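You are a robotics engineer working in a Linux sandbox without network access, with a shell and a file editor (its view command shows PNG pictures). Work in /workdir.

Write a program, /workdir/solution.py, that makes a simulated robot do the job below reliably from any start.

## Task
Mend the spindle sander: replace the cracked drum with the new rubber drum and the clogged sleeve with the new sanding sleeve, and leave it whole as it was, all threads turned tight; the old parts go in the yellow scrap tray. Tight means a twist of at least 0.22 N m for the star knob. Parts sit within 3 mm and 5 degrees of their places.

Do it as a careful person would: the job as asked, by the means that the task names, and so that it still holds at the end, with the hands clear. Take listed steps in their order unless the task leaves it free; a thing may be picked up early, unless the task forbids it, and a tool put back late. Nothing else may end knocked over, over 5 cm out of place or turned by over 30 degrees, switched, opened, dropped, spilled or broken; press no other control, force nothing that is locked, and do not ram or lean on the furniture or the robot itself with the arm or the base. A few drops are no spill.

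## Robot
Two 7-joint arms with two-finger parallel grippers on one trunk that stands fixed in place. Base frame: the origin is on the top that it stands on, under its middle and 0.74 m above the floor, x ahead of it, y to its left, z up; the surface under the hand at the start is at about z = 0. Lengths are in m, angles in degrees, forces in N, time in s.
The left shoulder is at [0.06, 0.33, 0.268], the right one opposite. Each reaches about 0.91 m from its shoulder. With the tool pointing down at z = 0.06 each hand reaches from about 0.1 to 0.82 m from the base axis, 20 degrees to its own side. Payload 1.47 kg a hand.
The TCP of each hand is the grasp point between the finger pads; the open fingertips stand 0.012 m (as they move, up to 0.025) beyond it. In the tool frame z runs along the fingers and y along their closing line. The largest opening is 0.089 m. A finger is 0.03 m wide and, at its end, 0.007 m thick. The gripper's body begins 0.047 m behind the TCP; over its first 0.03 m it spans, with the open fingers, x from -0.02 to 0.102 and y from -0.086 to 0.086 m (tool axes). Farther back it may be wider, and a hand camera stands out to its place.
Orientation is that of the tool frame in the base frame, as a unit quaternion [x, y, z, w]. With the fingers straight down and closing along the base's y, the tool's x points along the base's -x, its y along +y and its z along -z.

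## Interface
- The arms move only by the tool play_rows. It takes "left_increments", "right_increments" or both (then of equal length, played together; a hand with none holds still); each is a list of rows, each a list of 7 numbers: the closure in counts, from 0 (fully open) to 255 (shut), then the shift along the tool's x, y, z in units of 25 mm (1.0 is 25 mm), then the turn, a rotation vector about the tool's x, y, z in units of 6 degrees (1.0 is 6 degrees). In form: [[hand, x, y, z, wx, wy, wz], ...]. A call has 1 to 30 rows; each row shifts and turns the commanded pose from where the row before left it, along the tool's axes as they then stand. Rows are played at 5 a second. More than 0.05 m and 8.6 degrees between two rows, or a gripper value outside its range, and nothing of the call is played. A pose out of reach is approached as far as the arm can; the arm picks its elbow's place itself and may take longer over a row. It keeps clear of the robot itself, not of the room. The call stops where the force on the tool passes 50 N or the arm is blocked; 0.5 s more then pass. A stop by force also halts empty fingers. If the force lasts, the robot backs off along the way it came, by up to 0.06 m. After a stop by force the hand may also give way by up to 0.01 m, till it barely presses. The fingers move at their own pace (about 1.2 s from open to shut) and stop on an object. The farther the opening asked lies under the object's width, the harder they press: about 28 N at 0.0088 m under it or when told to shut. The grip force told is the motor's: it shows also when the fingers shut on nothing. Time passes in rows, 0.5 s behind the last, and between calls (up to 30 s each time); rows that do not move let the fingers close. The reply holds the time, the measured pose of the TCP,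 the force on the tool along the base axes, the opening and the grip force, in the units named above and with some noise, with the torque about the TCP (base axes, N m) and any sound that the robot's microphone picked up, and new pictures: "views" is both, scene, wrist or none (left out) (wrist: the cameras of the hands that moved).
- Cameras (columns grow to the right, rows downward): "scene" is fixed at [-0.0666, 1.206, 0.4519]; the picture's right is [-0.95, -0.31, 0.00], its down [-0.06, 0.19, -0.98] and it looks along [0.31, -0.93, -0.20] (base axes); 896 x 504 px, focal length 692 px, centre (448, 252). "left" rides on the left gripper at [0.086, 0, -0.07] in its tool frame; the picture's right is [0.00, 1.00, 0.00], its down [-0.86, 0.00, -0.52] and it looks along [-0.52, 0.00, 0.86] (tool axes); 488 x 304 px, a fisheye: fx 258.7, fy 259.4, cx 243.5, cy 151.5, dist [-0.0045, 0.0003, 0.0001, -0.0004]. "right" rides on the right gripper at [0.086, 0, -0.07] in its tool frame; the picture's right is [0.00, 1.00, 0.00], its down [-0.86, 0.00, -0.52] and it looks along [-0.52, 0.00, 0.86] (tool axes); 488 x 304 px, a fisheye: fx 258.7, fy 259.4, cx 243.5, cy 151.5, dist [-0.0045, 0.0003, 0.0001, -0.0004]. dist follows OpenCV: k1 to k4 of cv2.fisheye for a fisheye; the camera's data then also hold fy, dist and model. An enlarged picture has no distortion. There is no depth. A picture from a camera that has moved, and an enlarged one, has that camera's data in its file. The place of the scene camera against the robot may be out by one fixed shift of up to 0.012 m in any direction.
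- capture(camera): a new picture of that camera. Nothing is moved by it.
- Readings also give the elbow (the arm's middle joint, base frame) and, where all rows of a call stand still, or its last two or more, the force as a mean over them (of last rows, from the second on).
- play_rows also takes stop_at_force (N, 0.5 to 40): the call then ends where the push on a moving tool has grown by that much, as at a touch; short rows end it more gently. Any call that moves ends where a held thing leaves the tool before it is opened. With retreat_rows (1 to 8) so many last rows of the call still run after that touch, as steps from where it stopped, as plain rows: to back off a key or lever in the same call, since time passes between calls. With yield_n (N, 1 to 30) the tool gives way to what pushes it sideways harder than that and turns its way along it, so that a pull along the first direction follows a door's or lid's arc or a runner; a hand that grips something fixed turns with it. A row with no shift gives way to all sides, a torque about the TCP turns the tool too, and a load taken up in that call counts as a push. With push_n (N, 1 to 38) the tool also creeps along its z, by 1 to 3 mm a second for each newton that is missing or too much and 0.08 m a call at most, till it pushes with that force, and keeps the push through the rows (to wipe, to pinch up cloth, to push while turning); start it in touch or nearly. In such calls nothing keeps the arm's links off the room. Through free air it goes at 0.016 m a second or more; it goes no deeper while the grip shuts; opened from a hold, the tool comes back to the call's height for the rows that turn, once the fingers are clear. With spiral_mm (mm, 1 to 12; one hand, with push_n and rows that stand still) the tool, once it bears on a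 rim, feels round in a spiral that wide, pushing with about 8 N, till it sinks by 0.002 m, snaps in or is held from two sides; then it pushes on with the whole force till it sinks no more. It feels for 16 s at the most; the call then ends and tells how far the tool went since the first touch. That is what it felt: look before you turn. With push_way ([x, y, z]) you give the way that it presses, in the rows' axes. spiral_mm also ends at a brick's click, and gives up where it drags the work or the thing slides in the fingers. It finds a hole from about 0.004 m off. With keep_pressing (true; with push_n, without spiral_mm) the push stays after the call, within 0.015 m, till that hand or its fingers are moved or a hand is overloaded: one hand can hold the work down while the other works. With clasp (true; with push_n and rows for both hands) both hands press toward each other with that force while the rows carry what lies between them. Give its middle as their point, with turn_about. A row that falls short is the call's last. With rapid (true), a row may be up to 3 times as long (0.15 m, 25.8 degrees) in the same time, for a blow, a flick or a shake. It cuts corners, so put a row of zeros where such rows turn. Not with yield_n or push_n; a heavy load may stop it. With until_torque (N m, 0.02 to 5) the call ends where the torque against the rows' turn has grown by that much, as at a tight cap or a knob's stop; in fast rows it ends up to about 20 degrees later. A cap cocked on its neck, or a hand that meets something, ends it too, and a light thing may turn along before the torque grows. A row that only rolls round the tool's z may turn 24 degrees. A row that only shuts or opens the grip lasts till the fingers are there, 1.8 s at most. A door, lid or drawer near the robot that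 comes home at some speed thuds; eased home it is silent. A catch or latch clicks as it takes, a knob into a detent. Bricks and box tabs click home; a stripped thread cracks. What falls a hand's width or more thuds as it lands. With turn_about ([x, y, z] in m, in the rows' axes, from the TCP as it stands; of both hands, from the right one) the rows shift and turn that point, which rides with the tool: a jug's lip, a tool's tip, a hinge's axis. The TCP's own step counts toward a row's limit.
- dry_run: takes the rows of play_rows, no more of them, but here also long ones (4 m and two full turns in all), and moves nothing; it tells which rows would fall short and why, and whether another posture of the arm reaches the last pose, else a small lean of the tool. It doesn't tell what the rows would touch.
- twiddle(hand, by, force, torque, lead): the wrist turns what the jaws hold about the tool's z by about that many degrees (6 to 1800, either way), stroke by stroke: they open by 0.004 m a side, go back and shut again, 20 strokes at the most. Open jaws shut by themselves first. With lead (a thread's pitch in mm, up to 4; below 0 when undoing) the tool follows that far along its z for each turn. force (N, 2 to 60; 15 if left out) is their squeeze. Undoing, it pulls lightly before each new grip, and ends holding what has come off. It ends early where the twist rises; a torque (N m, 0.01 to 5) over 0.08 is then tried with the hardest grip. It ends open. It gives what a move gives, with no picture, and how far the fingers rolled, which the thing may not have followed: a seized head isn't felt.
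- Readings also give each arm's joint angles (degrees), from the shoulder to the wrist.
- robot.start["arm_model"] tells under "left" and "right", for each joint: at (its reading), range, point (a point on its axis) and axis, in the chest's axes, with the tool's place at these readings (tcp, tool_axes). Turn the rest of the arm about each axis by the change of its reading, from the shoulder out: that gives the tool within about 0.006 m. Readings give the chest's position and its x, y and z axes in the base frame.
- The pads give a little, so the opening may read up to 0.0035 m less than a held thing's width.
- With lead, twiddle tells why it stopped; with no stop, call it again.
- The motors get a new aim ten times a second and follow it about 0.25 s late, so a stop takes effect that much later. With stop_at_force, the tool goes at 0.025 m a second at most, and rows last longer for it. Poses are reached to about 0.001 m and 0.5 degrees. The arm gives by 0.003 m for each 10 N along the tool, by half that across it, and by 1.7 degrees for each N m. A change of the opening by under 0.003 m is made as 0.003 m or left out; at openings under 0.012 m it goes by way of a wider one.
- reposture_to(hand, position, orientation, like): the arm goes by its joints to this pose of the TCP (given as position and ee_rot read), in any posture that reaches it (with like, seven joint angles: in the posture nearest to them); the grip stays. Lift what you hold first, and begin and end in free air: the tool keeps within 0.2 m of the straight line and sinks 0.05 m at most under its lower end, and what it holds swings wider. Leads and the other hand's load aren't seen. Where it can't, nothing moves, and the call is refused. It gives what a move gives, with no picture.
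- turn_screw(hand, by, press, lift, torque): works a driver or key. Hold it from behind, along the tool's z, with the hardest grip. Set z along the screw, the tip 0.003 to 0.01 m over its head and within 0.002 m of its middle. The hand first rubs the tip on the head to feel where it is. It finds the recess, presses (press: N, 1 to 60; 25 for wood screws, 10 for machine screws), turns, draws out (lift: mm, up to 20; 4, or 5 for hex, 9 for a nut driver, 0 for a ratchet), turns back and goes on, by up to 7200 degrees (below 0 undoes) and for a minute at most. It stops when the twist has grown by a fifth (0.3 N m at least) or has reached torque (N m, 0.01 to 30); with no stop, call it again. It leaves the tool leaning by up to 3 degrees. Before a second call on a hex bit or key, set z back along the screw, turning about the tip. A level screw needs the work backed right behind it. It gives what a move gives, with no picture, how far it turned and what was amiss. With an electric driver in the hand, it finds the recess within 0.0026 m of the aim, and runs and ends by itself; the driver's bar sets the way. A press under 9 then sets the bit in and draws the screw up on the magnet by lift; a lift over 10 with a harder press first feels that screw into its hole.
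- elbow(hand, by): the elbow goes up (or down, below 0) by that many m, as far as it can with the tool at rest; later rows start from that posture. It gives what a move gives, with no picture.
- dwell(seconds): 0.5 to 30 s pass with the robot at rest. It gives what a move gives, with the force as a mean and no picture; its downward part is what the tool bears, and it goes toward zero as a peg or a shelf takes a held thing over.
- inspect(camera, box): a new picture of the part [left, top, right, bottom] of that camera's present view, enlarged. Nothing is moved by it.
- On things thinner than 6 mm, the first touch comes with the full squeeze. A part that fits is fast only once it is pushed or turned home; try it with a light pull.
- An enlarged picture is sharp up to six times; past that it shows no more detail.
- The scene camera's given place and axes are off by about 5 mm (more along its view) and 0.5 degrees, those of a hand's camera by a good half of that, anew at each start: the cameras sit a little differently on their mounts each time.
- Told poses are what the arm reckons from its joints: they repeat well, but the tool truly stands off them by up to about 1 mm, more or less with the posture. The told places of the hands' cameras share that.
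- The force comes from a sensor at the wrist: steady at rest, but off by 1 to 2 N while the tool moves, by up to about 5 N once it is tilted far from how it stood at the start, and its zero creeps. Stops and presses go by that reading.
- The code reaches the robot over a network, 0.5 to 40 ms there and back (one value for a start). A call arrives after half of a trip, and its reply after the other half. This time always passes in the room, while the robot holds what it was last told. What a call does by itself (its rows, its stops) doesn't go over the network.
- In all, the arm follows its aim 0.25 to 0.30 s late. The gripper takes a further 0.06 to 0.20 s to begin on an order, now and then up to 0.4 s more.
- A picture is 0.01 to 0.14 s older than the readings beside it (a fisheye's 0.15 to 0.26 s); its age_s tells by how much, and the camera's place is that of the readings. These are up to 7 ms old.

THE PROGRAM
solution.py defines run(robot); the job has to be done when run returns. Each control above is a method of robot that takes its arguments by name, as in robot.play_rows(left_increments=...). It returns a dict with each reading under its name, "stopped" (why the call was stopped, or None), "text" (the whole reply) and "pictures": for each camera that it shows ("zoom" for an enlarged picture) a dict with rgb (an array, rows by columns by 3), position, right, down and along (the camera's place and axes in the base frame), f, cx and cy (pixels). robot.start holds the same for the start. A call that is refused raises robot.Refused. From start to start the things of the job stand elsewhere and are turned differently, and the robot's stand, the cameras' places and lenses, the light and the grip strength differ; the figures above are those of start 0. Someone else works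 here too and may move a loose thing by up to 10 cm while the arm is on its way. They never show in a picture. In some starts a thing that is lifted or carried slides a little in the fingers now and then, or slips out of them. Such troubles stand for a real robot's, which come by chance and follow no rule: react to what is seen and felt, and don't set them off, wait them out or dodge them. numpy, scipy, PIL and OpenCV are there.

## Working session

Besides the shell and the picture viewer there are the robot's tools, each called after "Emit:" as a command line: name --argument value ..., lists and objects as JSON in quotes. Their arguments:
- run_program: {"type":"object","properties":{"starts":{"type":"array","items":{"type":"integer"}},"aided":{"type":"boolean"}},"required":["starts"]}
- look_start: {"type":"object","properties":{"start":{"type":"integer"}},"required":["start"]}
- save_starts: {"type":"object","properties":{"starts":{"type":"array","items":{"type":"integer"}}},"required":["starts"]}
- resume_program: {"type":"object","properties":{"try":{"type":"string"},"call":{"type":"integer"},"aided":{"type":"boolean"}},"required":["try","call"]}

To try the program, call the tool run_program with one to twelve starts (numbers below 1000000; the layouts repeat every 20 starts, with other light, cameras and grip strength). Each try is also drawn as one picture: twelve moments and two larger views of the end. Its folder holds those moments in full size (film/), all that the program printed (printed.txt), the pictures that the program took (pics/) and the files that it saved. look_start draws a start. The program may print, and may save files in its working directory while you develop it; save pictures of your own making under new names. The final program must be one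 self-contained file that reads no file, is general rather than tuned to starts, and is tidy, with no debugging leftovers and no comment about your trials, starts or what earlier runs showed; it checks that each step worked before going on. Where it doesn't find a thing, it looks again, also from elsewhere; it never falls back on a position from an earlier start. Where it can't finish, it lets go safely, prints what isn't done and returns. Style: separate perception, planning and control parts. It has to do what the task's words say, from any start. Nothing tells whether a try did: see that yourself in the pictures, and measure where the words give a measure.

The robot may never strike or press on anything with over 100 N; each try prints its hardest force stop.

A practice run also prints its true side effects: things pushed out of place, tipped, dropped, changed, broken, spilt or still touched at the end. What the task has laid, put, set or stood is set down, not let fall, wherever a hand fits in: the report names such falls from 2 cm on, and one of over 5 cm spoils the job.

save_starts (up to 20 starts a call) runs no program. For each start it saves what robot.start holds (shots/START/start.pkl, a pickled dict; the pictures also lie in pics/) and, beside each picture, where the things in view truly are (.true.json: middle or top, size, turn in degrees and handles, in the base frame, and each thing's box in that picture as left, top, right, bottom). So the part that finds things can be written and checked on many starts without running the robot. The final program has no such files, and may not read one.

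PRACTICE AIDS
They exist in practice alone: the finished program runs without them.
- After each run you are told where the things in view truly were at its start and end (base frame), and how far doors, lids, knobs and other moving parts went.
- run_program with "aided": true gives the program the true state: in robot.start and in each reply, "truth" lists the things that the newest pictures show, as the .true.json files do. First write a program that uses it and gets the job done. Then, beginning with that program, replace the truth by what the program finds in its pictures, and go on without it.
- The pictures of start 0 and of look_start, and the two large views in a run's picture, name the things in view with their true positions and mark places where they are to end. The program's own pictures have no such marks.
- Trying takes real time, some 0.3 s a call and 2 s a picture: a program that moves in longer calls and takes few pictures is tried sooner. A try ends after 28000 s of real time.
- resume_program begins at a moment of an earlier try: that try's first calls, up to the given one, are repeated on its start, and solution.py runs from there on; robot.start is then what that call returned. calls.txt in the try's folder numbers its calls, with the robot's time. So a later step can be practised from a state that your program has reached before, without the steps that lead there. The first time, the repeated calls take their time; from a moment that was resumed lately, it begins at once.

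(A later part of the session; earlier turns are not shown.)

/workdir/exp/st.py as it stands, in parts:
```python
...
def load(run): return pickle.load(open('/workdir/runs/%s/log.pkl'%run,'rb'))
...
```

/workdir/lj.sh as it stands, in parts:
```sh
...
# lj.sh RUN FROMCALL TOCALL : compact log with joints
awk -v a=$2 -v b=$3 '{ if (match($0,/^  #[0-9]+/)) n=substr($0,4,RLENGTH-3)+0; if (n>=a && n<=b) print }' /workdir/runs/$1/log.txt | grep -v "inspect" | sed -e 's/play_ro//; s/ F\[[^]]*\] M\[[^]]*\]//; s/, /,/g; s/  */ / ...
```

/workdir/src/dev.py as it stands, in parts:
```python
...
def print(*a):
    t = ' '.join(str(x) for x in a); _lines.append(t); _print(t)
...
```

```bash
cd /workdir; for r in 037_start129 037_start127; do n=$(grep -n twiddle runs/$r/log.txt | tail -1 | cut -d: -f1); sed -n "$((n-8)),$((n+4))p" runs/$r/log.txt | sed 's/J\[[^]]*\]//; s/in tool.*//' | cut -c1-210; echo ...; tail -48 runs/$r/log.txt | head -22 | sed 's/J\[[^]]*\]//; s/in tool.*//' | cut -c1-150; done
```

```text
  #398 r play_ro {'until_torque': 0.1} t628 p[0.2651, 0.0809, 0.2108] yaw108 F[-1.9, 1.5, -0.3] M[0.0, 0.07, 0.03] o0.0393 g24   
        T star knob [0.265, 0.08, 0.19] yaw -12.0 tilt 0  
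  #399 r play_ro  t629 p[0.2659, 0.0796, 0.2107] yaw108 F[0.1, -0.1, -0.4] M[0.01, 0.04, 0.0] o0.0512 g0   
  #400 r play_ro  t631 p[0.2659, 0.0796, 0.2111] yaw-12 F[0.2, -0.2, -0.3] M[0.03, 0.04, 0.0] o0.0512 g0   
  #401 r play_ro  t632 p[0.2649, 0.0805, 0.2104] yaw-12 F[0.5, -0.2, -0.6] M[0.02, 0.1, 0.0] o0.0512 g0   
  #402 r play_ro  t634 p[0.2649, 0.08, 0.2105] yaw-12 F[0.0, -2.2, 0.0] M[-0.04, 0.11, 0.01] o0.0393 g23   
  #403 r play_ro {'until_torque': 0.1} t637 p[0.2653, 0.0796, 0.2095] yaw133 F[0.4, -0.7, -0.3] M[-0.02, 0.03, -0.07] o0.0393 g23  stopped in row 10 (right hand): the torque grew by the amount asked; the comman
        T star knob [0.265, 0.08, 0.189] yaw 133.0 tilt 0  
  #404 r twiddle {'by': 720, 'force': 30, 'torque': 0.4, 'lead': 1.25} t651 p[0.2652, 0.0797, 0.209] yaw111 F[0.3, -0.1, -0.3] M[0.02, 0.06, -0.02] o0.0580 g0  the twist at the wrist rose to the torque asked fo
  #405 r play_ro  t651 p[0.2652, 0.0797, 0.209] yaw111 F[0.3, -0.1, -0.3] M[0.01, 0.06, -0.02] o0.0611 g0   
  #406 r play_ro  t653 p[0.2652, 0.0799, 0.2594] yaw111 F[0.1, -0.4, -0.4] M[0.06, 0.03, -0.01] o0.0611 g0   
  #407 inspect  {'camera': 'right', 'box': [188, 98, 296, 206]}
      E star knob [0.266 0.079 0.189] tilt 0 m0.79 b0.55 c1.00 err 0 confirm/run_down/screw_on/attempt
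...
  #405 r play_ro  t651 p[0.2652, 0.0797, 0.209] yaw111 F[0.3, -0.1, -0.3] M[0.01, 0.06, -0.02] o0.0611 g0   
  #406 r play_ro  t653 p[0.2652, 0.0799, 0.2594] yaw111 F[0.1, -0.4, -0.4] M[0.06, 0.03, -0.01] o0.0611 g0   
  #407 inspect  {'camera': 'right', 'box': [188, 98, 296, 206]}
      E star knob [0.266 0.079 0.189] tilt 0 m0.79 b0.55 c1.00 err 0 confirm/run_down/screw_on/attempt
  #408 r play_ro  t655 p[0.2651, 0.0799, 0.2592] yaw111 F[0.1, -0.2, -0.7] M[0.03, 0.04, -0.02] o0.0889 g0   
  #410 r play_ro  t660 p[0.271, -0.172, 0.3342] yaw-143 F[0.5, 0.0, -0.6] M[0.0, 0.09, -0.01] o0.0889 g0   
  #411 capture  {'camera': 'right'}
  #412 inspect  {'camera': 'right', 'box': [236, 39, 300, 103]}
      E clogged sleeve [ 0.293 -0.204  0.034] tilt 0 m0.91 b0.59 c1.00 err 1 review_scrap/_run/run/_run_code
  #413 inspect  {'camera': 'right', 'box': [189, 50, 251, 112]}
      E cracked drum [ 0.238 -0.156  0.034] tilt 0 m0.90 b0.60 c1.00 err 1 review_scrap/_run/run/_run_code
  #415 r play_ro  t661 p[0.271, -0.172, 0.3341] yaw-143 F[0.2, 0.1, -0.7] M[-0.01, 0.05, -0.02] o0.0608 g0   
  #416 r play_ro  t665 p[0.2664, 0.0798, 0.2803] yaw-130 F[0.2, -0.2, -0.2] M[0.04, 0.05, -0.01] o0.0608 g0   
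  #417 inspect  {'camera': 'right', 'box': [190, 86, 293, 189]}
      E star knob [0.266 0.08  0.19 ] tilt 0 m0.79 b0.59 c1.00 err 1 confirm/reach_round/_run/run
  #418 r play_ro {'stop_at_force': 6} t668 p[0.2667, 0.0803, 0.243] yaw-131 F[0.6, -0.1, -0.5] M[0.01, 0.11, 0.0] o0.0608 g0   
  #419 r play_ro  t669 p[0.2667, 0.0803, 0.242] yaw-131 F[0.5, -0.2, -0.4] M[0.03, 0.1, -0.01] o0.0608 g0   
  #420 inspect  {'camera': 'right', 'box': [186, 112, 298, 224]}
      E star knob [0.266 0.081 0.19 ] tilt 0 m0.78 b0.57 c1.00 err 1 confirm/reach_round/_run/run
  #421 r play_ro  t670 p[0.2656, 0.0813, 0.2417] yaw-131 F[0.4, -0.1, -0.5] M[0.01, 0.08, -0.01] o0.0608 g0   
  #422 r play_ro {'stop_at_force': 4} t672 p[0.2659, 0.0814, 0.2089] yaw-131 F[0.5, -0.2, -0.3] M[0.03, 0.1, 0.0] o0.0608 g0   
  #423 r play_ro  t674 p[0.2661, 0.0811, 0.2102] yaw-130 F[1.5, -1.2, 0.3] M[0.03, 0.12, -0.1] o0.0393 g24   
  #400 r play_ro {'until_torque': 0.1} t641 p[0.2649, -0.07, 0.2102] yaw96 F[-2.5, -1.3, 0.5] M[0.2, -0.05, 0.02] o0.0393 g25   
        T star knob [0.265, -0.07, 0.19] yaw -24.0 tilt 0  
  #401 r play_ro  t642 p[0.2651, -0.0702, 0.2109] yaw96 F[0.7, 0.5, -0.7] M[-0.07, 0.09, -0.02] o0.0513 g0   
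  #402 r play_ro  t645 p[0.2644, -0.0703, 0.21] yaw-23 F[0.5, 0.6, -0.6] M[-0.07, 0.06, -0.02] o0.0513 g0   
  #403 r play_ro  t646 p[0.2655, -0.07, 0.2103] yaw-24 F[0.4, 0.5, -0.7] M[-0.07, 0.05, -0.02] o0.0507 g0   
  #404 r play_ro  t647 p[0.2654, -0.0702, 0.2103] yaw-23 F[0.2, -0.2, -0.3] M[-0.09, 0.09, 0.0] o0.0393 g25   
  #405 r play_ro {'until_torque': 0.1} t650 p[0.2651, -0.0695, 0.2094] yaw111 F[3.9, 2.4, -0.8] M[-0.13, 0.32, -0.21] o0.0393 g25  stopped in row 10 (right hand): the torque grew by the amount asked; the comman
        T star knob [0.265, -0.07, 0.189] yaw 111.0 tilt 0  
  #406 r twiddle {'by': 720, 'force': 30, 'torque': 0.4, 'lead': 1.25} t664 p[0.2648, -0.0696, 0.2088] yaw100 F[0.8, 0.6, -0.5] M[-0.09, 0.12, -0.01] o0.0579 g0  the twist at the wrist rose to the torque asked 
  #407 r play_ro  t665 p[0.2648, -0.0695, 0.2088] yaw100 F[0.8, 0.6, -0.3] M[-0.08, 0.12, -0.01] o0.0609 g0   
  #408 r play_ro  t667 p[0.2653, -0.0702, 0.259] yaw100 F[0.6, 0.6, -0.6] M[-0.08, 0.09, -0.02] o0.0609 g0   
  #409 inspect  {'camera': 'right', 'box': [187, 96, 298, 207]}
      E star knob [ 0.265 -0.07   0.189] tilt 0 m0.80 b0.55 c1.00 err 0 confirm/run_down/screw_on/attempt
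...
  #407 r play_ro  t665 p[0.2648, -0.0695, 0.2088] yaw100 F[0.8, 0.6, -0.3] M[-0.08, 0.12, -0.01] o0.0609 g0   
  #408 r play_ro  t667 p[0.2653, -0.0702, 0.259] yaw100 F[0.6, 0.6, -0.6] M[-0.08, 0.09, -0.02] o0.0609 g0   
  #409 inspect  {'camera': 'right', 'box': [187, 96, 298, 207]}
      E star knob [ 0.265 -0.07   0.189] tilt 0 m0.80 b0.55 c1.00 err 0 confirm/run_down/screw_on/attempt
  #410 r play_ro  t669 p[0.2653, -0.0702, 0.2588] yaw100 F[0.6, 0.6, -0.6] M[-0.08, 0.09, -0.02] o0.0888 g0   
  #412 r play_ro  t673 p[0.2717, -0.3264, 0.3335] yaw-179 F[1.0, 0.5, -1.0] M[-0.07, 0.15, -0.02] o0.0888 g0   
  #413 capture  {'camera': 'right'}
  #414 inspect  {'camera': 'right', 'box': [189, 25, 255, 91]}
      E clogged sleeve [ 0.292 -0.295  0.034] tilt 0 m0.94 b0.64 c1.00 err 0 review_scrap/_run/run/_run_code
  #415 inspect  {'camera': 'right', 'box': [246, 18, 310, 82]}
      E cracked drum [ 0.306 -0.376  0.034] tilt 0 m0.89 b0.54 c1.00 err 0 review_scrap/_run/run/_run_code
  #417 r play_ro  t675 p[0.2717, -0.3264, 0.3334] yaw-179 F[1.0, 0.5, -0.9] M[-0.07, 0.16, -0.02] o0.0609 g0   
  #418 r play_ro  t679 p[0.2648, -0.0701, 0.2799] yaw-141 F[0.7, 0.5, -0.5] M[-0.06, 0.09, -0.01] o0.0609 g0   
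  #419 inspect  {'camera': 'right', 'box': [191, 83, 296, 188]}
      E star knob [ 0.265 -0.07   0.19 ] tilt 0 m0.79 b0.58 c1.00 err 0 confirm/reach_round/_run/run
  #420 r play_ro {'stop_at_force': 6} t681 p[0.2649, -0.07, 0.2424] yaw-141 F[0.7, 0.5, -0.8] M[-0.07, 0.1, -0.02] o0.0609 g0   
  #421 r play_ro  t682 p[0.266, -0.0696, 0.2411] yaw-141 F[0.3, 0.5, -0.5] M[-0.07, 0.04, -0.02] o0.0609 g0   
  #422 inspect  {'camera': 'right', 'box': [186, 111, 301, 226]}
      E star knob [ 0.266 -0.069  0.19 ] tilt 0 m0.79 b0.55 c1.00 err 1 confirm/reach_round/_run/run
  #423 r play_ro  t684 p[0.2658, -0.0694, 0.2423] yaw-141 F[0.4, 0.4, -0.6] M[-0.06, 0.06, -0.02] o0.0609 g0   
  #424 r play_ro {'stop_at_force': 4} t686 p[0.2653, -0.0693, 0.2094] yaw-141 F[0.9, 0.5, -0.6] M[-0.07, 0.14, -0.02] o0.0609 g0   
  #425 r play_ro  t688 p[0.2654, -0.0695, 0.2094] yaw-141 F[0.9, -0.2, -0.5] M[-0.01, 0.21, -0.13] o0.0393 g25   
```

```bash
cd /workdir; cat > exp/t9.py <<'P'
import pickle,sys,numpy as np
from scipy.spatial.transform import Rotation
for run in sys.argv[1:]:
    L=pickle.load(open('runs/%s/log.pkl'%run,'rb'))
    tw=[i for i,e in enumerate(L) if e[1]=='twiddle'][-1]
    def yaw(d): 
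        R=Rotation.from_quat(d['right_ee_rot']).as_matrix(); return np.degrees(np.arctan2(-R[0,1],R[1,1]))
    def ky(e): return e[5]['star knob']['yaw']
    print(run,'before twiddle knob yaw',ky(L[tw-1]),'M',L[tw-1][4]['right_moment'][2],'after',ky(L[tw+3]),{k:v for k,v in L[tw][4].items() if k in('fingers rolled','strokes')})
    print('   ',' '.join('%.1f/%g/%.2f'%(yaw(e[4]),ky(e),e[4]['right_moment'][2]) for e in L[-26:-10]))
P
python3 exp/t9.py 036_start137 036_start138 037_start127 037_start129 037_start130; python3 - <<'P'
import pickle
L=pickle.load(open('/workdir/runs/037_start129/log.pkl','rb'))
e=[e for e in L if e[1]=='twiddle'][-1]; print(e[4].keys()); print([t for t in e[4]['truth'] if 'knob' in t['name'] or 'centre' not in t])
P
```

```text
036_start137 before twiddle knob yaw 130.0 M -0.11 after 112.0 {'fingers rolled': 9.0, 'strokes': 2}
    -127.6/112/0.11 -127.6/112/0.08 -126.9/113/0.03 -125.6/114/-0.36 -124.7/115/0.06 -123.7/116/-0.32 -122.8/117/-0.31 -122.0/118/-0.16 -120.7/119/-0.09 -119.9/120/-0.13 -118.9/121/-0.25 -117.5/122/-0.19 -116.7/123/-0.01 -115.9/124/-0.10 -114.8/125/-0.11 -113.8/126/-0.18
036_start138 before twiddle knob yaw 122.0 M -0.08 after 95.0 {'fingers rolled': 11.0, 'strokes': 2}
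    -144.5/95/0.08 -144.5/95/0.17 -143.9/96/0.03 -142.4/97/-0.24 -141.7/98/0.12 -140.6/99/-0.27 -139.7/100/-0.33 -138.5/101/-0.34 -137.5/102/0.06 -136.6/103/-0.31 -135.6/104/0.10 -134.6/105/-0.04 -133.5/106/-0.08 -132.6/107/-0.10 -131.5/108/-0.08 -130.6/109/0.08
037_start127 before twiddle knob yaw 111.0 M -0.21 after 99.0 {'fingers rolled': 10.0, 'strokes': 2}
    -141.5/99/-0.13 -141.5/99/-0.28 -140.6/100/-0.28 -139.5/101/0.15 -138.4/102/0.04 -137.5/103/-0.09 -136.6/103/-0.11 -135.5/105/-0.24 -134.5/106/-0.13 -133.5/106/-0.20 -132.4/108/-0.14 -131.5/108/-0.15 -130.3/110/-0.14 -129.3/111/-0.04 -128.6/111/0.00 -127.5/112/0.05
037_start129 before twiddle knob yaw 133.0 M -0.07 after 110.0 {'fingers rolled': 10.0, 'strokes': 2}
    -130.1/110/-0.10 -130.1/110/-0.15 -129.9/110/-0.17 -128.8/111/-0.34 -127.5/112/-0.28 -126.8/113/-0.11 -125.5/114/-0.16 -124.8/115/-0.10 -123.4/116/-0.28 -122.8/117/-0.17 -121.6/118/-0.20 -120.8/119/-0.17 -119.3/120/-0.18 -118.6/121/-0.12 -117.7/122/-0.11 -116.4/123/-0.14
037_start130 before twiddle knob yaw -73.0 M 0.0 after -104.0 {'fingers rolled': 20.0, 'strokes': 2}
    -103.6/-104/-0.02 -103.6/-104/-0.02 -103.2/-103/-0.28 -102.0/-102/-0.40 -100.8/-101/-0.21 -100.1/-100/-0.05 -98.9/-99/-0.28 -97.8/-98/-0.16 -97.0/-97/-0.32 -95.7/-96/-0.17 -94.9/-95/-0.21 -93.7/-94/-0.20 -92.9/-93/-0.17 -91.8/-92/-0.22 -90.9/-91/-0.13 -89.7/-90/-0.19
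dict_keys(['stopped', 'time_s', 'left_position', 'left_ee_rot', 'left_contact_force', 'left_mean force', 'left_moment', 'left_opening', 'left_grasp_force', 'left_joint angles', 'left_elbow', 'right_position', 'right_ee_rot', 'right_contact_force', 'right_mean force', 'right_moment', 'right_opening', 'right_grasp_force', 'right_joint angles', 'right_elbow', 'chest position', 'chest axes', 'fingers rolled', 'strokes', 'truth'])
[{'name': 'star knob', 'centre': [0.265, 0.08, 0.189], 'size': [0.042, 0.039, 0.026], 'yaw': 110.0, 'tilt': 0, 'foot_top_z': [0.176, 0.202]}, {'name': 'yellow scrap tray', 'top': [0.27, -0.175, 0.004], 'size': [0.166, 0.136], 'yaw': -90.0}]
```

```bash
cd /workdir && ls && cat build.sh && wc -l prog/*.py && cat prog/a_head.py
```

```text
__pycache__
build.sh
ds.py
ed.py
ex.sh
exp
inj.sh
lg.sh
lib0.py
lj.sh
mont.py
pics
prog
prog_v1
prog_v2
prog_v3
prog_v4
prog_v5
replay.py
runs
shots
solution.py
src
start0
tbl.py
troubles.py
#!/bin/sh
# usage: build.sh [dev] [extra.py]
cd /workdir
cat prog/[a-e]_*.py > solution.py
if [ "$1" = dev ]; then cat src/dev.py >> solution.py; fi
if [ -n "$2" ]; then cat "$2" >> solution.py; fi
python3 -m py_compile solution.py && wc -l solution.py
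  160 prog/a_head.py
  499 prog/b_see.py
  457 prog/c_plan.py
  184 prog/d_ctl.py
  581 prog/e_job.py
 1881 total
"""Mend the spindle sander: swap its drum and sleeve, then refit the washer and the star knob.

The file has five parts: the things, perception, planning, control and the job.
Lengths are in m and angles in degrees; places are in the robot's base frame.
"""
from collections import namedtuple
from contextlib import suppress
from itertools import product

import cv2
import numpy as np
from scipy.optimize import least_squares
from scipy.spatial.transform import Rotation

# ======================================================================================
# The things
# ======================================================================================

UP = np.array([0.0, 0.0, 1.0])

ARM_BASES = {"left": np.array([0.06, 0.33]), "right": np.array([0.06, -0.33])}
SHOULDER_Z = 0.268
FULL_OPENING = 0.0888
CAMERA_PLACE = np.array([0.086, 0.0, -0.07])  # in the tool frame
CAMERA_AXES = np.array([[0.0, 1.0, 0.0], [-0.856, 0.0, -0.517], [-0.517, 0.0, 0.856]])

WORK_AREA = ((-0.06, 0.70), (-0.62, 0.62))  # the x and y ranges in which things are sought
TABLE_Z = 0.100  # the sander's own table
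TABLE_HALF = np.array([0.09, 0.115])
RING_RADIUS = 0.042  # the red insert round the spindle
STUD_TOP_Z = 0.185
THREAD_PITCH = 0.00125
KNOB_LOOSE_Z = 0.196  # the height of the knob's centre when it sits on the thread's start
TRAY_HALF = np.array([0.075, 0.09])
TRAY_FLOOR_Z, TRAY_RIM_Z = 0.004, 0.035

Pose = namedtuple("Pose", "centre frame")  # the frame's third column is the part's axis
Box = namedtuple("Box", "centre yaw half")  # a level rectangle


class Trouble(Exception):
    """A step did not work."""


class OutOfReach(Trouble):
    """An arm fell short of where it was sent."""


class Part:
    """A part that is round about one axis. Heights are along that axis, from its centre.

    barrels: (radius, low, high) of the cylinders that it is made of; the fingers take the last.
    rims: (radius, height) of the circular edges that show in pictures.
    seat: the height of its centre in the whole sander.
    reach: how far above its centre the TCP takes it.
    squeeze: how far under its width the fingers are told to close.
    falls: the tilts in which it can come to rest after a fall, other than upright.
    """

    def __init__(self, name, colour, barrels, rims, seat, reach, squeeze, falls=(90,),
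                 lobed=False, soft=False, hollow=False):
        self.name, self.colour, self.barrels, self.rims = name, colour, barrels, rims
        self.seat, self.reach, self.squeeze, self.falls = seat, reach, squeeze, falls
        self.lobed, self.soft, self.hollow = lobed, soft, hollow
        self.half = barrels[-1][2]
        self.radius = max(barrel[0] for barrel in barrels)
        self.width = 2 * barrels[-1][0]
        self.bore = min(radius for radius, _ in rims)
        self.reversible = len(barrels) == 1
        self.rises = (0.0, 0.012) if self.reversible else (0.0,)  # how much higher than usual it can be taken


def make_drum(name, colour, soft=False):
    rims = [(radius, sign * height) for sign in (1, -1) for radius, height in ((0.0189, 0.0293), (0.0063, 0.0293))]
    return Part(name, colour, [(0.019, -0.03, 0.03)], rims, 0.134, 0.027, 0.008, soft=soft)


def make_sleeve(name, colour):
    rims = [(radius, sign * 0.0296) for sign in (1, -1) for radius in (0.0217, 0.0194)]
    return Part(name, colour, [(0.0217, -0.0295, 0.0295)], rims, 0.1335, 0.027, 0.005, hollow=True)


OLD_DRUM, NEW_DRUM = make_drum("cracked drum", "grey"), make_drum("new rubber drum", "black", soft=True)
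OLD_SLEEVE, NEW_SLEEVE = make_sleeve("clogged sleeve", "tan"), make_sleeve("new sanding sleeve", "red")
WASHER = Part("clamp washer", "steel", [(0.022, -0.006, -0.003), (0.014, -0.003, 0.006)],
              [(0.022, -0.006), (0.022, -0.003), (0.014, 0.006), (0.0043, 0.006), (0.0043, -0.006)],
              0.170, 0.0235, 0.012, falls=(180,))
KNOB = Part("star knob", "black", [(0.01, -0.013, -0.001), (0.0195, -0.001, 0.013)],
            [(0.01, -0.013), (0.0045, -0.013)], 0.189, 0.020, 0.010, falls=(47, 90, 180), lobed=True)
OLD_PARTS, NEW_PARTS = (OLD_SLEEVE, OLD_DRUM), (NEW_SLEEVE, NEW_DRUM)


def wrap(angle, period=360.0):
    return (angle + period / 2) % period - period / 2


def spin(yaw):
    return Rotation.from_euler("z", yaw, degrees=True)


def bearing_of(vector):
    return np.degrees(np.arctan2(vector[1], vector[0]))


def at(place, z):
    return np.array([place[0], place[1], z], float)


def apart(a, b):
    """The level distance between two places."""
    return np.linalg.norm(np.asarray(a)[..., :2] - np.asarray(b)[..., :2], axis=-1)


def upright(centre, yaw=0.0):
    return Pose(np.asarray(centre, float), spin(yaw).as_matrix())


def tilt_of(part, pose):
    """How far the part's axis is from the way that it stands in the sander."""
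    rise = abs(pose.frame[2, 2]) if part.reversible else pose.frame[2, 2]
    return np.degrees(np.arccos(np.clip(rise, -1, 1)))


def is_lying(part, pose):
    return 25 < tilt_of(part, pose) < 155


def extent(part, cosine):
    """How far the part reaches from its centre in a direction that has this cosine with its axis."""
    sine = np.sqrt(max(0.0, 1 - cosine ** 2))
    return max(radius * sine + height * cosine for radius, *ends in part.barrels for height in ends)


def depth_below_centre(part, frame):
    return extent(part, -frame[2, 2])


def ends_of(part, pose):
    return [pose.centre + sign * part.half * pose.frame[:, 2] for sign in (1, -1)]


def top_of(part, pose):
    return pose.centre[2] + extent(part, pose.frame[2, 2])


def fingertip(opening):
    """How far the fingertips stand beyond the TCP."""
    return np.interp(opening, [0.03, 0.044, 0.054, 0.068, FULL_OPENING], [0.025, 0.024, 0.0225, 0.0195, 0.0125])


def grid_of(*ranges):
    """All points of the grid that the given coordinate lists span."""
    return np.stack(np.meshgrid(*ranges, indexing="ij"), -1).reshape(-1, len(ranges))


def within(box, points, margin=0.0):
    local = (np.asarray(points)[..., :2] - box.centre) @ spin(box.yaw).as_matrix()[:2, :2]
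    return np.all(np.abs(local) <= box.half + margin, axis=-1)
```

```bash
cd /workdir && cat prog/e_job.py
```

```text
# ======================================================================================
# The job
# ======================================================================================

TIGHT = 0.4  # N m; well over the 0.22 asked for
LEANING_TILTS = (70, 45)  # of a part that has come to rest against something
ATTEMPTS = 14  # for each part's way from one place to the next


class Job:
    def __init__(self, robot):
        self.scene = Scene()
        self.setbacks = (Trouble, robot.Refused)
        self.hands = {side: Hand(robot, side) for side in ARM_BASES}
        self.hand = self.hands["right"]  # the one at work
        self.parked = None  # the side of the other one, once it is out of the way
        self.last_seen = {}  # where each part was, to begin a search there
        self.ruled_out = []  # places where the part at hand seemed to be, but wasn't, or could not be taken
        self.bar = CLEAR  # the match that a search asks for
        self.tight = True

    # ---------------------------------------------------------------- getting about

    def use(self, side):
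        """Put one hand to work, with the other out of its way."""
        other = other_side(side)
        if self.parked != other:
            self.parked = None
            for name, stance in ((other, parking(other)), (side, lookouts(side)[0])):
                self.hand = self.hands[name]
                self.hand.swing_to(stance)
            self.parked = other

    def route(self, goal):
        hand = self.hand
        return self.scene.route(hand.side, hand.aim, goal, hand_points(hand.asked, hand.held))

    def travel(self, goal):
        self.hand.move(*self.route(goal))

    def first_in_reach(self, stances, down=0.0):
        """The first of the stances that the arm can reach from above, with a little to spare."""
        for stance in stances[:60]:
            inward = spin(easy_yaw(self.hand.side, stance.tcp)).apply([0.006, 0, -down])
            if self.hand.reaches(self.route(raised(stance, 0.03)) + [stance, Stance(stance.tcp + inward, stance.rot)]):
                return stance
        return None

    # ---------------------------------------------------------------- looking

    def look(self):
        view = self.hand.look()
        self.scene.relief.carve(view)
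        return view

    def look_from(self, route):
        """Yield a wide picture from the end of a route, or from as near as the arm gets; none if it is beyond reach."""
        if self.hand.reaches(route):
            with suppress(OutOfReach):
                self.hand.move(*route)
            yield self.look()

    def views_from_above(self):
        """Wide pictures from one lookout after another, by the hand at work and then by the other."""
        for side in sorted(self.hands, key=lambda side: self.hands[side] is not self.hand):
            for stance in lookouts(side):
                self.use(side)
                self.hand.grip(FULL_OPENING)
                self.hand.rise()
                yield from self.look_from([stance])

    def views_over(self, place, height):
        """Wide pictures of a place from one side after another."""
        hand = self.hand if self.hand.held else self.hands[self.scene.sides_for(place, self.hand.side)[0]]
        opening = hand.asked if hand.held else FULL_OPENING
        self.reckon_by(hand.side)
        for stance in self.scene.overlooks(hand.side, place, height, hand_points(opening, hand.held)):
            self.use(hand.side)
            hand.grip(opening)
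            yield from self.look_from(self.route(stance))

    def locate(self, views):
        """Find the sander and the tray, adding pictures from above to the given ones."""
        scene = self.scene
        for count, view in enumerate(self.views_from_above(), 1):
            views.append(view)
            spindle, tray = find_ring(views), find_tray(views)
            if count >= 2 and spindle is not None and tray is not None:
                break
        else:
            raise Trouble("the sander or the tray is nowhere to be seen")
        table, scene.tray = find_table(views, spindle), tray
        if all(hand.spindle is None for hand in self.hands.values()) or apart(table.centre, scene.table.centre) > 0.015:
            scene.table = table
            scene.move_spindle(spindle)
            for hand in self.hands.values():
                hand.spindle = None

    def survey(self):
        scene, views = self.scene, [hand.first_view() for hand in self.hands.values()]
        for view in views:
            scene.relief.carve(view)
        self.locate(views)
        for part in (OLD_DRUM, OLD_SLEEVE, WASHER, KNOB):
            scene.poses[part] = upright(at(scene.spindle, part.seat))
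        for part in NEW_PARTS:
            view = self.look()
            guesses = suggest_resting(view, part, scene.supports(view.eye, scene.spindle, 1.0), 0)
            quality, pose = self.pick_out(part, [guesses])
            scene.poses[part] = pose if quality > CLEAR else self.search(part)
        return True

    def calibrate(self):
        """Look at the red ring from several sides, for the camera's mount and the spindle's exact place."""
        hand, scene = self.hand, self.scene
        hand.grip(FULL_OPENING)
        (low, high), views = twist_range(hand.side, scene.spindle, 180), []
        for z, twist in ((0.33, low), (0.33, high), (0.25, high), (0.25, (low + high) / 2), (0.25, low)):
            self.travel(twisted(hand.side, at(scene.spindle, z), twist))
            views.append(hand.zoom(at(scene.spindle, TABLE_Z), RING_RADIUS + 0.02))
            if z > 0.3:
                self.look()
        result = calibrate_on_ring(views, scene.spindle)
        if result is None:
            self.locate([])
            raise Trouble("the spindle's ring could not be measured")
        hand.mount, hand.spindle = result

    def reckon_by(self, side):
        """Take the spindle's place from one arm, which is calibrated first if need be."""
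        if self.hands[side].spindle is None:
            self.use(side)
            self.calibrate()
        self.scene.move_spindle(self.hands[side].spindle)

    def examine(self, part, pose, off):
        """Fit a part to an enlarged picture of where it should be. Returns the picture and the pose."""
        view = self.hand.zoom(pose.centre, np.hypot(part.radius, part.half) + 0.008 + off)
        if apart(pose.centre, self.scene.spindle) < 0.004 and tilt_of(part, pose) < 5:
            return view, refine_on_spindle(view, part, pose, self.hand.spindle is not None)
        if self.scene.at_spindle(pose):
            return view, refine_leaning(view, part, pose)
        view.cover(self.scene.bodies(part), nearer_than=np.linalg.norm(pose.centre - view.eye) + 0.02)
        return view, refine_resting(view, part, pose, off)

    def confirm(self, part, expected, off=0.004):
        """Look closely at where a part should be, and note where it is. Raises if it isn't there."""
        self.scene.poses.pop(part, None)
        self.last_seen[part] = expected.centre
        view, pose = self.examine(part, expected, off)
        if match_of(view, part, pose) < SURE:
            raise Trouble("the %s is not where it was expected" % part.name)
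        self.scene.poses[part] = pose
        return pose

    def may_be_at(self, part, pose):
        return self.scene.is_plausible(part, pose) and all(apart(pose.centre, no) > 0.015 for no in self.ruled_out)

    def pick_out(self, part, kinds):
        """Examine guesses at a part's pose and return the best sighting.

        The kinds of guesses go from usual to odd; an odder one has to be clearly more like the picture.
        """
        best = best_of([])
        for guesses in kinds:
            fits = [self.examine(part, guess, 0.002) for guess in guesses if self.may_be_at(part, guess)]
            sighting = best_of(Sighting(likeness(close, part, pose), pose)
                               for close, pose in fits if self.may_be_at(part, pose))
            if sighting.quality > best.quality + 0.04:
                best = sighting
        return best

    def spot(self, part, view, around, radius):
        """The best sighting of a part near a place, in the wide picture just taken."""
        scene, kinds = self.scene, []
        if apart(around, scene.spindle) < radius:
            kinds = [suggest_on_spindle(view, part, scene.spindle), suggest_perched(view, part, scene.spindle)]
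        view.cover(scene.bodies(part))
        supports = scene.supports(view.eye, around, radius)
        tilts = (0, *part.falls, *(LEANING_TILTS if self.bar < CLEAR else ()))
        return self.pick_out(part, [suggest_resting(view, part, supports, tilt) for tilt in tilts] + kinds)

    def look_closer(self, part, glimpse):
        """Look from close by and from several sides at a part and at the room round it.

        The glimpse from afar counts for less, but a good one holds where no close view is to be had.
        """
        place = glimpse.pose.centre
        sightings = [self.spot(part, view, place, 0.04) for view in self.views_over(place, 0.15)]
        return best_of(sightings + [Sighting(glimpse.quality - 0.1, glimpse.pose)])

    def search(self, part):
        """Look for a part round where it last was, then all over the bench.

        After a search in vain, the next also takes a part that leans on something or shows less clearly.
        """
        place = self.last_seen.get(part, self.scene.spindle)
        nearby = self.views_over(place, 0.22) if part in self.last_seen else []
        for views, radius in ((nearby, 0.2), (self.views_from_above(), 1.0)):
            for view in views:
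                glimpse = self.spot(part, view, place, radius)
                if glimpse.quality > self.bar - 0.08:
                    try:
                        quality, pose = self.look_closer(part, glimpse)
                    finally:
                        self.ruled_out.append(glimpse.pose.centre)
                    if quality > self.bar:
                        self.bar, self.ruled_out = CLEAR, self.ruled_out[:-1]
                        return pose
        self.bar, self.ruled_out = max(self.bar - 0.04, SURE + 0.08), []
        self.locate([])
        raise Trouble("the %s is nowhere to be seen" % part.name)

    def check_hold(self):
        """Make sure that the part is still in the fingers."""
        hand = self.hand
        if not hand.grips():
            part, hand.held = hand.held.part, None
            self.last_seen[part] = hand.stance.tcp
            raise Trouble("the %s has left the fingers" % part.name)

    def look_at_load(self, *also):
        """Measure how the part sits in the fingers now. Returns the picture."""
        hand = self.hand
        self.check_hold()
        part, pose = hand.held.part, out_of_tool(hand.held.pose, hand.stance)
        view = hand.zoom(ends_of(part, pose) + list(also), 0.04 if also else 0.03)
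        pose, quality = refine_held(view, part, pose)
        if quality > SURE:
            hand.held = Held(part, into_tool(pose, hand.stance))
        return view

    def find_tray_again(self):
        trays = (find_tray([view]) for view in self.views_over(self.scene.tray.centre, 0.33))
        self.scene.tray = next(filter(None, trays), self.scene.tray)

    def check_tray(self):
        """Make sure that the tray is still under the hand."""
        tray, quality = fit_box([self.look()], "yellow", TRAY_RIM_Z, self.scene.tray, 0.015, 8.0)
        if quality < 0.25 or apart(tray.centre, self.scene.tray.centre) > 0.012:
            self.find_tray_again()
            raise Trouble("the tray has been moved")

    # ---------------------------------------------------------------- taking and putting

    def choose_grasp(self, part):
        """Put a hand to work that can take the part, and return the stance for it."""
        scene = self.scene
        sides = scene.sides_for(scene.poses[part].centre, self.hand.side if part in NEW_PARTS else "right")
        for plan, side in product((scene.grasps, scene.rough_grasps), sides):
            self.reckon_by(side)
            for stances, flipped in by_posture(side, plan(side, part)):
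                self.use(side)
                if flipped:
                    self.hand.swing_to(aloft(side, stances[0]), flipped)
                stance = self.first_in_reach(stances)
                if stance:
                    return stance
                self.hand.unflip()
        self.ruled_out.append(scene.poses.pop(part).centre)
        raise Trouble("no hand can get at the %s" % part.name)

    def reach_round(self, part):
        """Bring open fingers round a part, looking at it again on the way down. Returns its pose."""
        stance = chosen = self.choose_grasp(part)
        hand, scene = self.hand, self.scene
        pose = planned = scene.poses[part]
        self.last_seen[part] = pose.centre
        hand.grip(open_width(part, into_tool(pose, stance)))
        for go, gap, off in ((self.travel, 0.05, 0.006), (hand.descend, 0.012, 0.002)):
            top = max(top_of(part, pose), STUD_TOP_Z * scene.on_spindle(pose))
            hover = Stance(at(stance.tcp, top + gap + 0.027), stance.rot)
            go(hover)
            if not scene.is_hidden(part, hover):
                pose = self.confirm(part, pose, off)
            if apart(pose.centre, planned.centre) > 0.015:
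                raise Trouble("the %s has been moved" % part.name)
            stance = shifted_with(part, planned, pose, chosen)
        hand.move(Stance(at(stance.tcp, hover.tcp[2]), stance.rot))
        del scene.poses[part]
        if not hand.ease(stance, force=4) and hand.stance.tcp[2] > stance.tcp[2] + 0.002:
            raise Trouble("the fingers did not get down round the %s (%s)" % (part.name, hand.hitch))
        return pose

    def close_on(self, part, pose):
        """Close the fingers and check by their opening what they hold."""
        hand = self.hand
        in_tool = into_tool(pose, hand.stance)
        held = Held(part, Pose(in_tool.centre * [1, 0, 1], in_tool.frame))
        if is_skew(held):
            hand.feel_for(breadth(*held) - part.squeeze)
        else:
            hand.grip(part.width - part.squeeze)
        by_hub, by_flange = hand.grips(part.width), hand.grips(2 * part.radius)
        if not (by_hub or by_flange or is_skew(held) and hand.grips()):
            self.ruled_out.append(pose.centre)
            raise Trouble("the fingers did not close on the %s" % part.name)
        lies_flat = not is_lying(part, pose) and not self.scene.at_spindle(pose)
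        if lies_flat and by_hub != by_flange and by_flange != (tilt_of(part, pose) > 90):
            self.scene.poses[part] = Pose(pose.centre, pose.frame * [1, -1, -1])
            raise Trouble("the %s lies the other way up" % part.name)
        hand.held = held

    def lift(self):
        """Raise the held part off its support, or right off the spindle. Returns whether it came free."""
        hand = self.hand
        part, pose = hand.held.part, out_of_tool(hand.held.pose, hand.aim)
        to_top = STUD_TOP_Z + 0.008 + part.half - pose.centre[2] if self.scene.on_spindle(pose) else 0.0
        stuck = hand.is_resisted(max(to_top, 0.01) * UP + self.scene.way_out(part, pose), 15, 0.005)
        self.check_hold()
        return not stuck

    def take(self, part):
        """Take a part. Returns whether it is held ready to be fitted."""
        pose = self.reach_round(part)
        ready = is_square(part, pose, self.hand.aim)
        if part is KNOB and self.scene.on_spindle(pose):
            self.unscrew(pose)
        else:
            self.close_on(part, pose)
        if not self.lift():
            raise Trouble("the %s does not come free" % part.name)
        self.hand.unflip()
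        return ready

    def let_go(self):
        """Open, rise clear and see that the part stands where it was put."""
        hand = self.hand
        part, pose = hand.held.part, out_of_tool(hand.held.pose, hand.stance)
        hand.grip(hand.opening + 0.018)
        hand.held, self.last_seen[part] = None, pose.centre
        hand.move(raised(hand.aim, 0.06), step=0.012)
        if tilt_of(part, pose) < 25:
            height = pose.centre[2] if self.scene.on_spindle(pose) else self.scene.floor(pose.centre) + part.half
            self.confirm(part, upright(at(pose.centre, height), bearing_of(pose.frame[:, 0])))

    def set_down(self, box, floor_z):
        """Put the held part on a free spot of the sander's table or of the tray, upright if the wrist allows."""
        hand, held = self.hand, self.hand.held
        for lean in set_down_leans(held, lean_of(hand.aim.rot)):
            stance = self.first_in_reach(self.scene.set_downs(hand.side, held, box, floor_z, lean), 0.005)
            if stance:
                break
        else:
            raise Trouble("there is no spot for the %s" % held.part.name)
        spot = out_of_tool(held.pose, stance).centre
        self.travel(raised(stance, 0.06 if box is self.scene.tray else 0.025))
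        self.look_at_load()
        if box is self.scene.tray:
            self.check_tray()
        lean += wrap(righting_lean(hand.held) - righting_lean(held), 180)
        stance = stance_over(hand.held, downward(yaw_of(stance.rot), lean), spot, floor_z)
        hand.move(Stance(at(stance.tcp, hand.aim.tcp[2]), stance.rot))
        if hand.ease(raised(stance, 0.006), force=4, step=0.005):
            hand.ease(raised(stance, -0.012), force=3, step=0.002)
        self.check_hold()
        if hand.stance.tcp[2] > stance.tcp[2] + 0.012:
            raise Trouble("something is in the way under the %s" % held.part.name)
        self.let_go()

    def line_up(self, twist):
        """Hold the part upright just over the stud, by what the camera shows of both."""
        hand, scene = self.hand, self.scene
        part = hand.held.part
        way_down = STUD_TOP_Z + 0.01 - part.seat + part.half
        stance = self.first_in_reach(scene.fittings(hand.side, hand.held, twist), way_down)
        if stance is None:
            raise Trouble("the %s cannot be brought over the spindle" % part.name)
        self.travel(raised(stance, 0.012))
        for _ in range(4):
            view = self.look_at_load(at(scene.spindle, TABLE_Z))
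            place = ring_middle(view, hand.spindle)
            rot = downward(yaw_of(stance.rot), righting_lean(hand.held))
            stance = stance_over(hand.held, rot, hand.spindle if place is None else place, STUD_TOP_Z + 0.008)
            error = max(apart(stance.tcp, hand.aim.tcp) / 0.001, abs(lean_of(rot) - lean_of(hand.aim.rot)))
            hand.move(stance, step=0.01)
            if error < 1.5:
                break

    def lower_on(self, height, force):
        """Lower the held part along the spindle till it rests with its centre at a height."""
        hand = self.hand

        def left_to_go():
            return out_of_tool(hand.held.pose, hand.stance).centre[2] - height

        for attempt in range(3):
            if attempt:
                hand.feel_in(8)
                self.check_hold()
            if left_to_go() < 0.008 or hand.ease(raised(hand.aim, 0.006 - left_to_go()), force=force):
                hand.ease(raised(hand.aim, -0.004 - left_to_go()), force=4, step=0.002)
            self.check_hold()
            if left_to_go() > 0.002:
                self.look_at_load()
            if left_to_go() < 0.002:
                return
        raise Trouble("the %s does not go down the spindle" % hand.held.part.name)

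    def slide_on(self):
        part = self.hand.held.part
        self.line_up(0.0)
        self.lower_on(part.seat, 8 if part.reversible else 4)
        self.let_go()

    # ---------------------------------------------------------------- the star knob

    def regrip_knob(self, height, twist):
        """Open, wind the wrist to the start of a stroke and take the knob again."""
        hand = self.hand
        hand.grip(KNOB.width + 0.012)
        hand.roll(twist_of(hand.side, hand.aim) - twist)
        hand.move(twisted(hand.side, at(hand.spindle, height + KNOB.reach), twist))
        hand.grip(KNOB.width - KNOB.squeeze)
        if not hand.grips(KNOB.width):
            raise Trouble("the fingers found no knob to turn")

    def unscrew(self, pose):
        """Turn the knob off stroke by stroke; it ends free in the fingers."""
        hand, height = self.hand, pose.centre[2]
        self.tight = False
        for start, end in strokes(hand.side, hand.spindle, pose, 1):
            self.regrip_knob(height, start)
            if not hand.roll(start - end):
                raise Trouble("the star knob could not be turned (%s)" % hand.hitch)
            rise = THREAD_PITCH * (end - start) / 360
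            hand.ease(raised(hand.aim, rise), force=15)
            height = min(height + rise, KNOB_LOOSE_Z)
            if not hand.holds_fast():
                pose = upright(hand.aim.tcp - KNOB.reach * UP, yaw_of(hand.aim.rot))
                hand.held = Held(KNOB, into_tool(pose, hand.aim))
                return
        raise Trouble("the star knob does not come off")

    def start_thread(self):
        """Turn the held knob about the stud and make sure that the thread has caught it."""
        hand, start = self.hand, self.hand.aim
        pivot, turn = at(hand.spindle, 0.0), twist_range(hand.side, hand.spindle)[0] - twist_of(hand.side, start)
        hand.ease(*[Stance(pivot + spin(angle).apply(start.tcp - pivot) + (angle / 360 * THREAD_PITCH - 0.0003) * UP,
                           spin(angle) * start.rot) for angle in np.linspace(0, turn, 16)], force=15)
        self.check_hold()
        if not hand.holds_fast():
            raise Trouble("the star knob has not caught its thread")

    def run_down(self):
        """Screw the knob down from where it sits on the stud, and tighten it."""
        pose = self.reach_round(KNOB)
        hand, height = self.hand, pose.centre[2]
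        for start, end in strokes(hand.side, hand.spindle, pose, -1):
            self.regrip_knob(height, start)
            height = max(height - THREAD_PITCH * (start - end) / 360, KNOB.seat)
            if not hand.roll(start - end, until_torque=0.1):
                self.tight = any(hand.tighten(TIGHT) for _ in range(4))
                break
        hand.grip(KNOB.width + 0.022)
        hand.move(Stance(at(hand.spindle, hand.aim.tcp[2] + 0.05), hand.aim.rot), step=0.012)
        self.confirm(KNOB, upright(at(hand.spindle, KNOB.seat)))

    def screw_on(self):
        self.line_up(MAX_TWIST)
        self.lower_on(KNOB_LOOSE_Z, 4)
        self.start_thread()
        self.let_go()
        self.run_down()

    # ---------------------------------------------------------------- the whole

    def lower_load(self):
        """Lower the held part where it is, till it rests on something and can be let go of."""
        hand = self.hand
        hand.ease(Stance(at(hand.aim.tcp, 0.02), hand.aim.rot), force=4)
        self.last_seen[hand.held.part], hand.held = hand.stance.tcp, None

    def back_out(self):
        """Rise clear after a step that failed, and stand any held part on the sander's table."""
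        hand = self.hand
        if hand.held and not self.lift():
            self.lower_load()
        if not hand.held:
            hand.grip(max(hand.asked, hand.opening + 0.016))
        clear = raised(hand.aim, np.clip(0.4 - hand.aim.tcp[2], 0.001, 0.05))
        if not hand.ease(clear, force=15, step=0.005):
            eased = relaxed(hand.side, hand.aim)
            hand.ease(eased, Stance(at(eased.tcp, clear.tcp[2]), eased.rot), force=8)
        hand.unflip()
        if hand.held:
            self.set_down(self.scene.table, TABLE_Z)

    def recover(self):
        """Get the hand empty and clear. As a last resort, its load is lowered where it is."""
        for _ in range(3):
            try:
                return self.back_out()
            except self.setbacks as trouble:
                print("Backing out:", trouble)
                self.scene.variety += 1
        if self.hand.held:
            self.lower_load()
        self.back_out()

    def persist(self, attempt):
        """Repeat an attempt till it finds its work done."""
        self.scene.variety, self.ruled_out, self.bar = 0, [], CLEAR
        for _ in range(ATTEMPTS):
            try:
                if attempt():
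                    return
            except self.setbacks as trouble:
                print("Trying again:", trouble)
                self.scene.variety += 1
                self.recover()
        raise Trouble("%d attempts were not enough" % ATTEMPTS)

    def bring(self, part, is_there, put, sides=("left", "right")):
        """Take a part and put it, till it is seen to be there.

        A part that isn't held squarely, or that the wrong hand had to fetch, is first put on the table.
        After repeated setbacks, what is known of its pose is no longer trusted.
        """
        def attempt():
            if part not in self.scene.poses or self.scene.variety > 1:
                self.scene.poses.pop(part, None)
                self.scene.poses[part] = self.search(part)
            if is_there(self.scene.poses[part]):
                return True
            if self.take(part) and self.hand.side in sides:
                put()
            else:
                self.set_down(self.scene.table, TABLE_Z)
            return False

        self.persist(attempt)

    def lay_aside(self, part):
        scene = self.scene
        self.bring(part, lambda pose: not scene.at_spindle(pose), lambda: self.set_down(scene.table, TABLE_Z))

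    def scrap(self, part):
        scene = self.scene
        self.bring(part, scene.in_tray, lambda: self.set_down(scene.tray, TRAY_FLOOR_Z), ["right"])

    def mount(self, part):
        self.bring(part, lambda pose: self.scene.is_seated(part, pose), self.slide_on)

    def fasten(self):
        self.bring(KNOB, lambda pose: self.tight and self.scene.is_seated(KNOB, pose), self.screw_on)

    def review_scrap(self):
        """Look into the tray once more, and put back an old part that isn't there."""
        self.use("right")
        self.find_tray_again()
        for part in OLD_PARTS:
            view, pose = self.examine(part, self.scene.poses[part], 0.003)
            if match_of(view, part, pose) < SURE:
                del self.scene.poses[part]
        for part in OLD_PARTS:
            self.scrap(part)

    def steps(self):
        return [("find the sander, the tray and the new parts", lambda: self.persist(self.survey)),
                ("take off the star knob", lambda: self.lay_aside(KNOB)),
                ("take off the clamp washer", lambda: self.lay_aside(WASHER)),
                ("put the clogged sleeve in the tray", lambda: self.scrap(OLD_SLEEVE)),
                ("put the cracked drum in the tray", lambda: self.scrap(OLD_DRUM)),
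                ("fit the new rubber drum", lambda: self.mount(NEW_DRUM)),
                ("fit the new sanding sleeve", lambda: self.mount(NEW_SLEEVE)),
                ("refit the clamp washer", lambda: self.mount(WASHER)),
                ("screw the star knob on tight", self.fasten),
                ("see that both old parts are in the tray", self.review_scrap)]


def run(robot):
    job = Job(robot)
    steps = job.steps()
    try:
        while steps:
            steps[0][1]()
            print("Done:", steps.pop(0)[0])
    except job.setbacks as trouble:
        print("Giving up:", trouble)
        print("Not done:", "; ".join(name for name, _ in steps))
```

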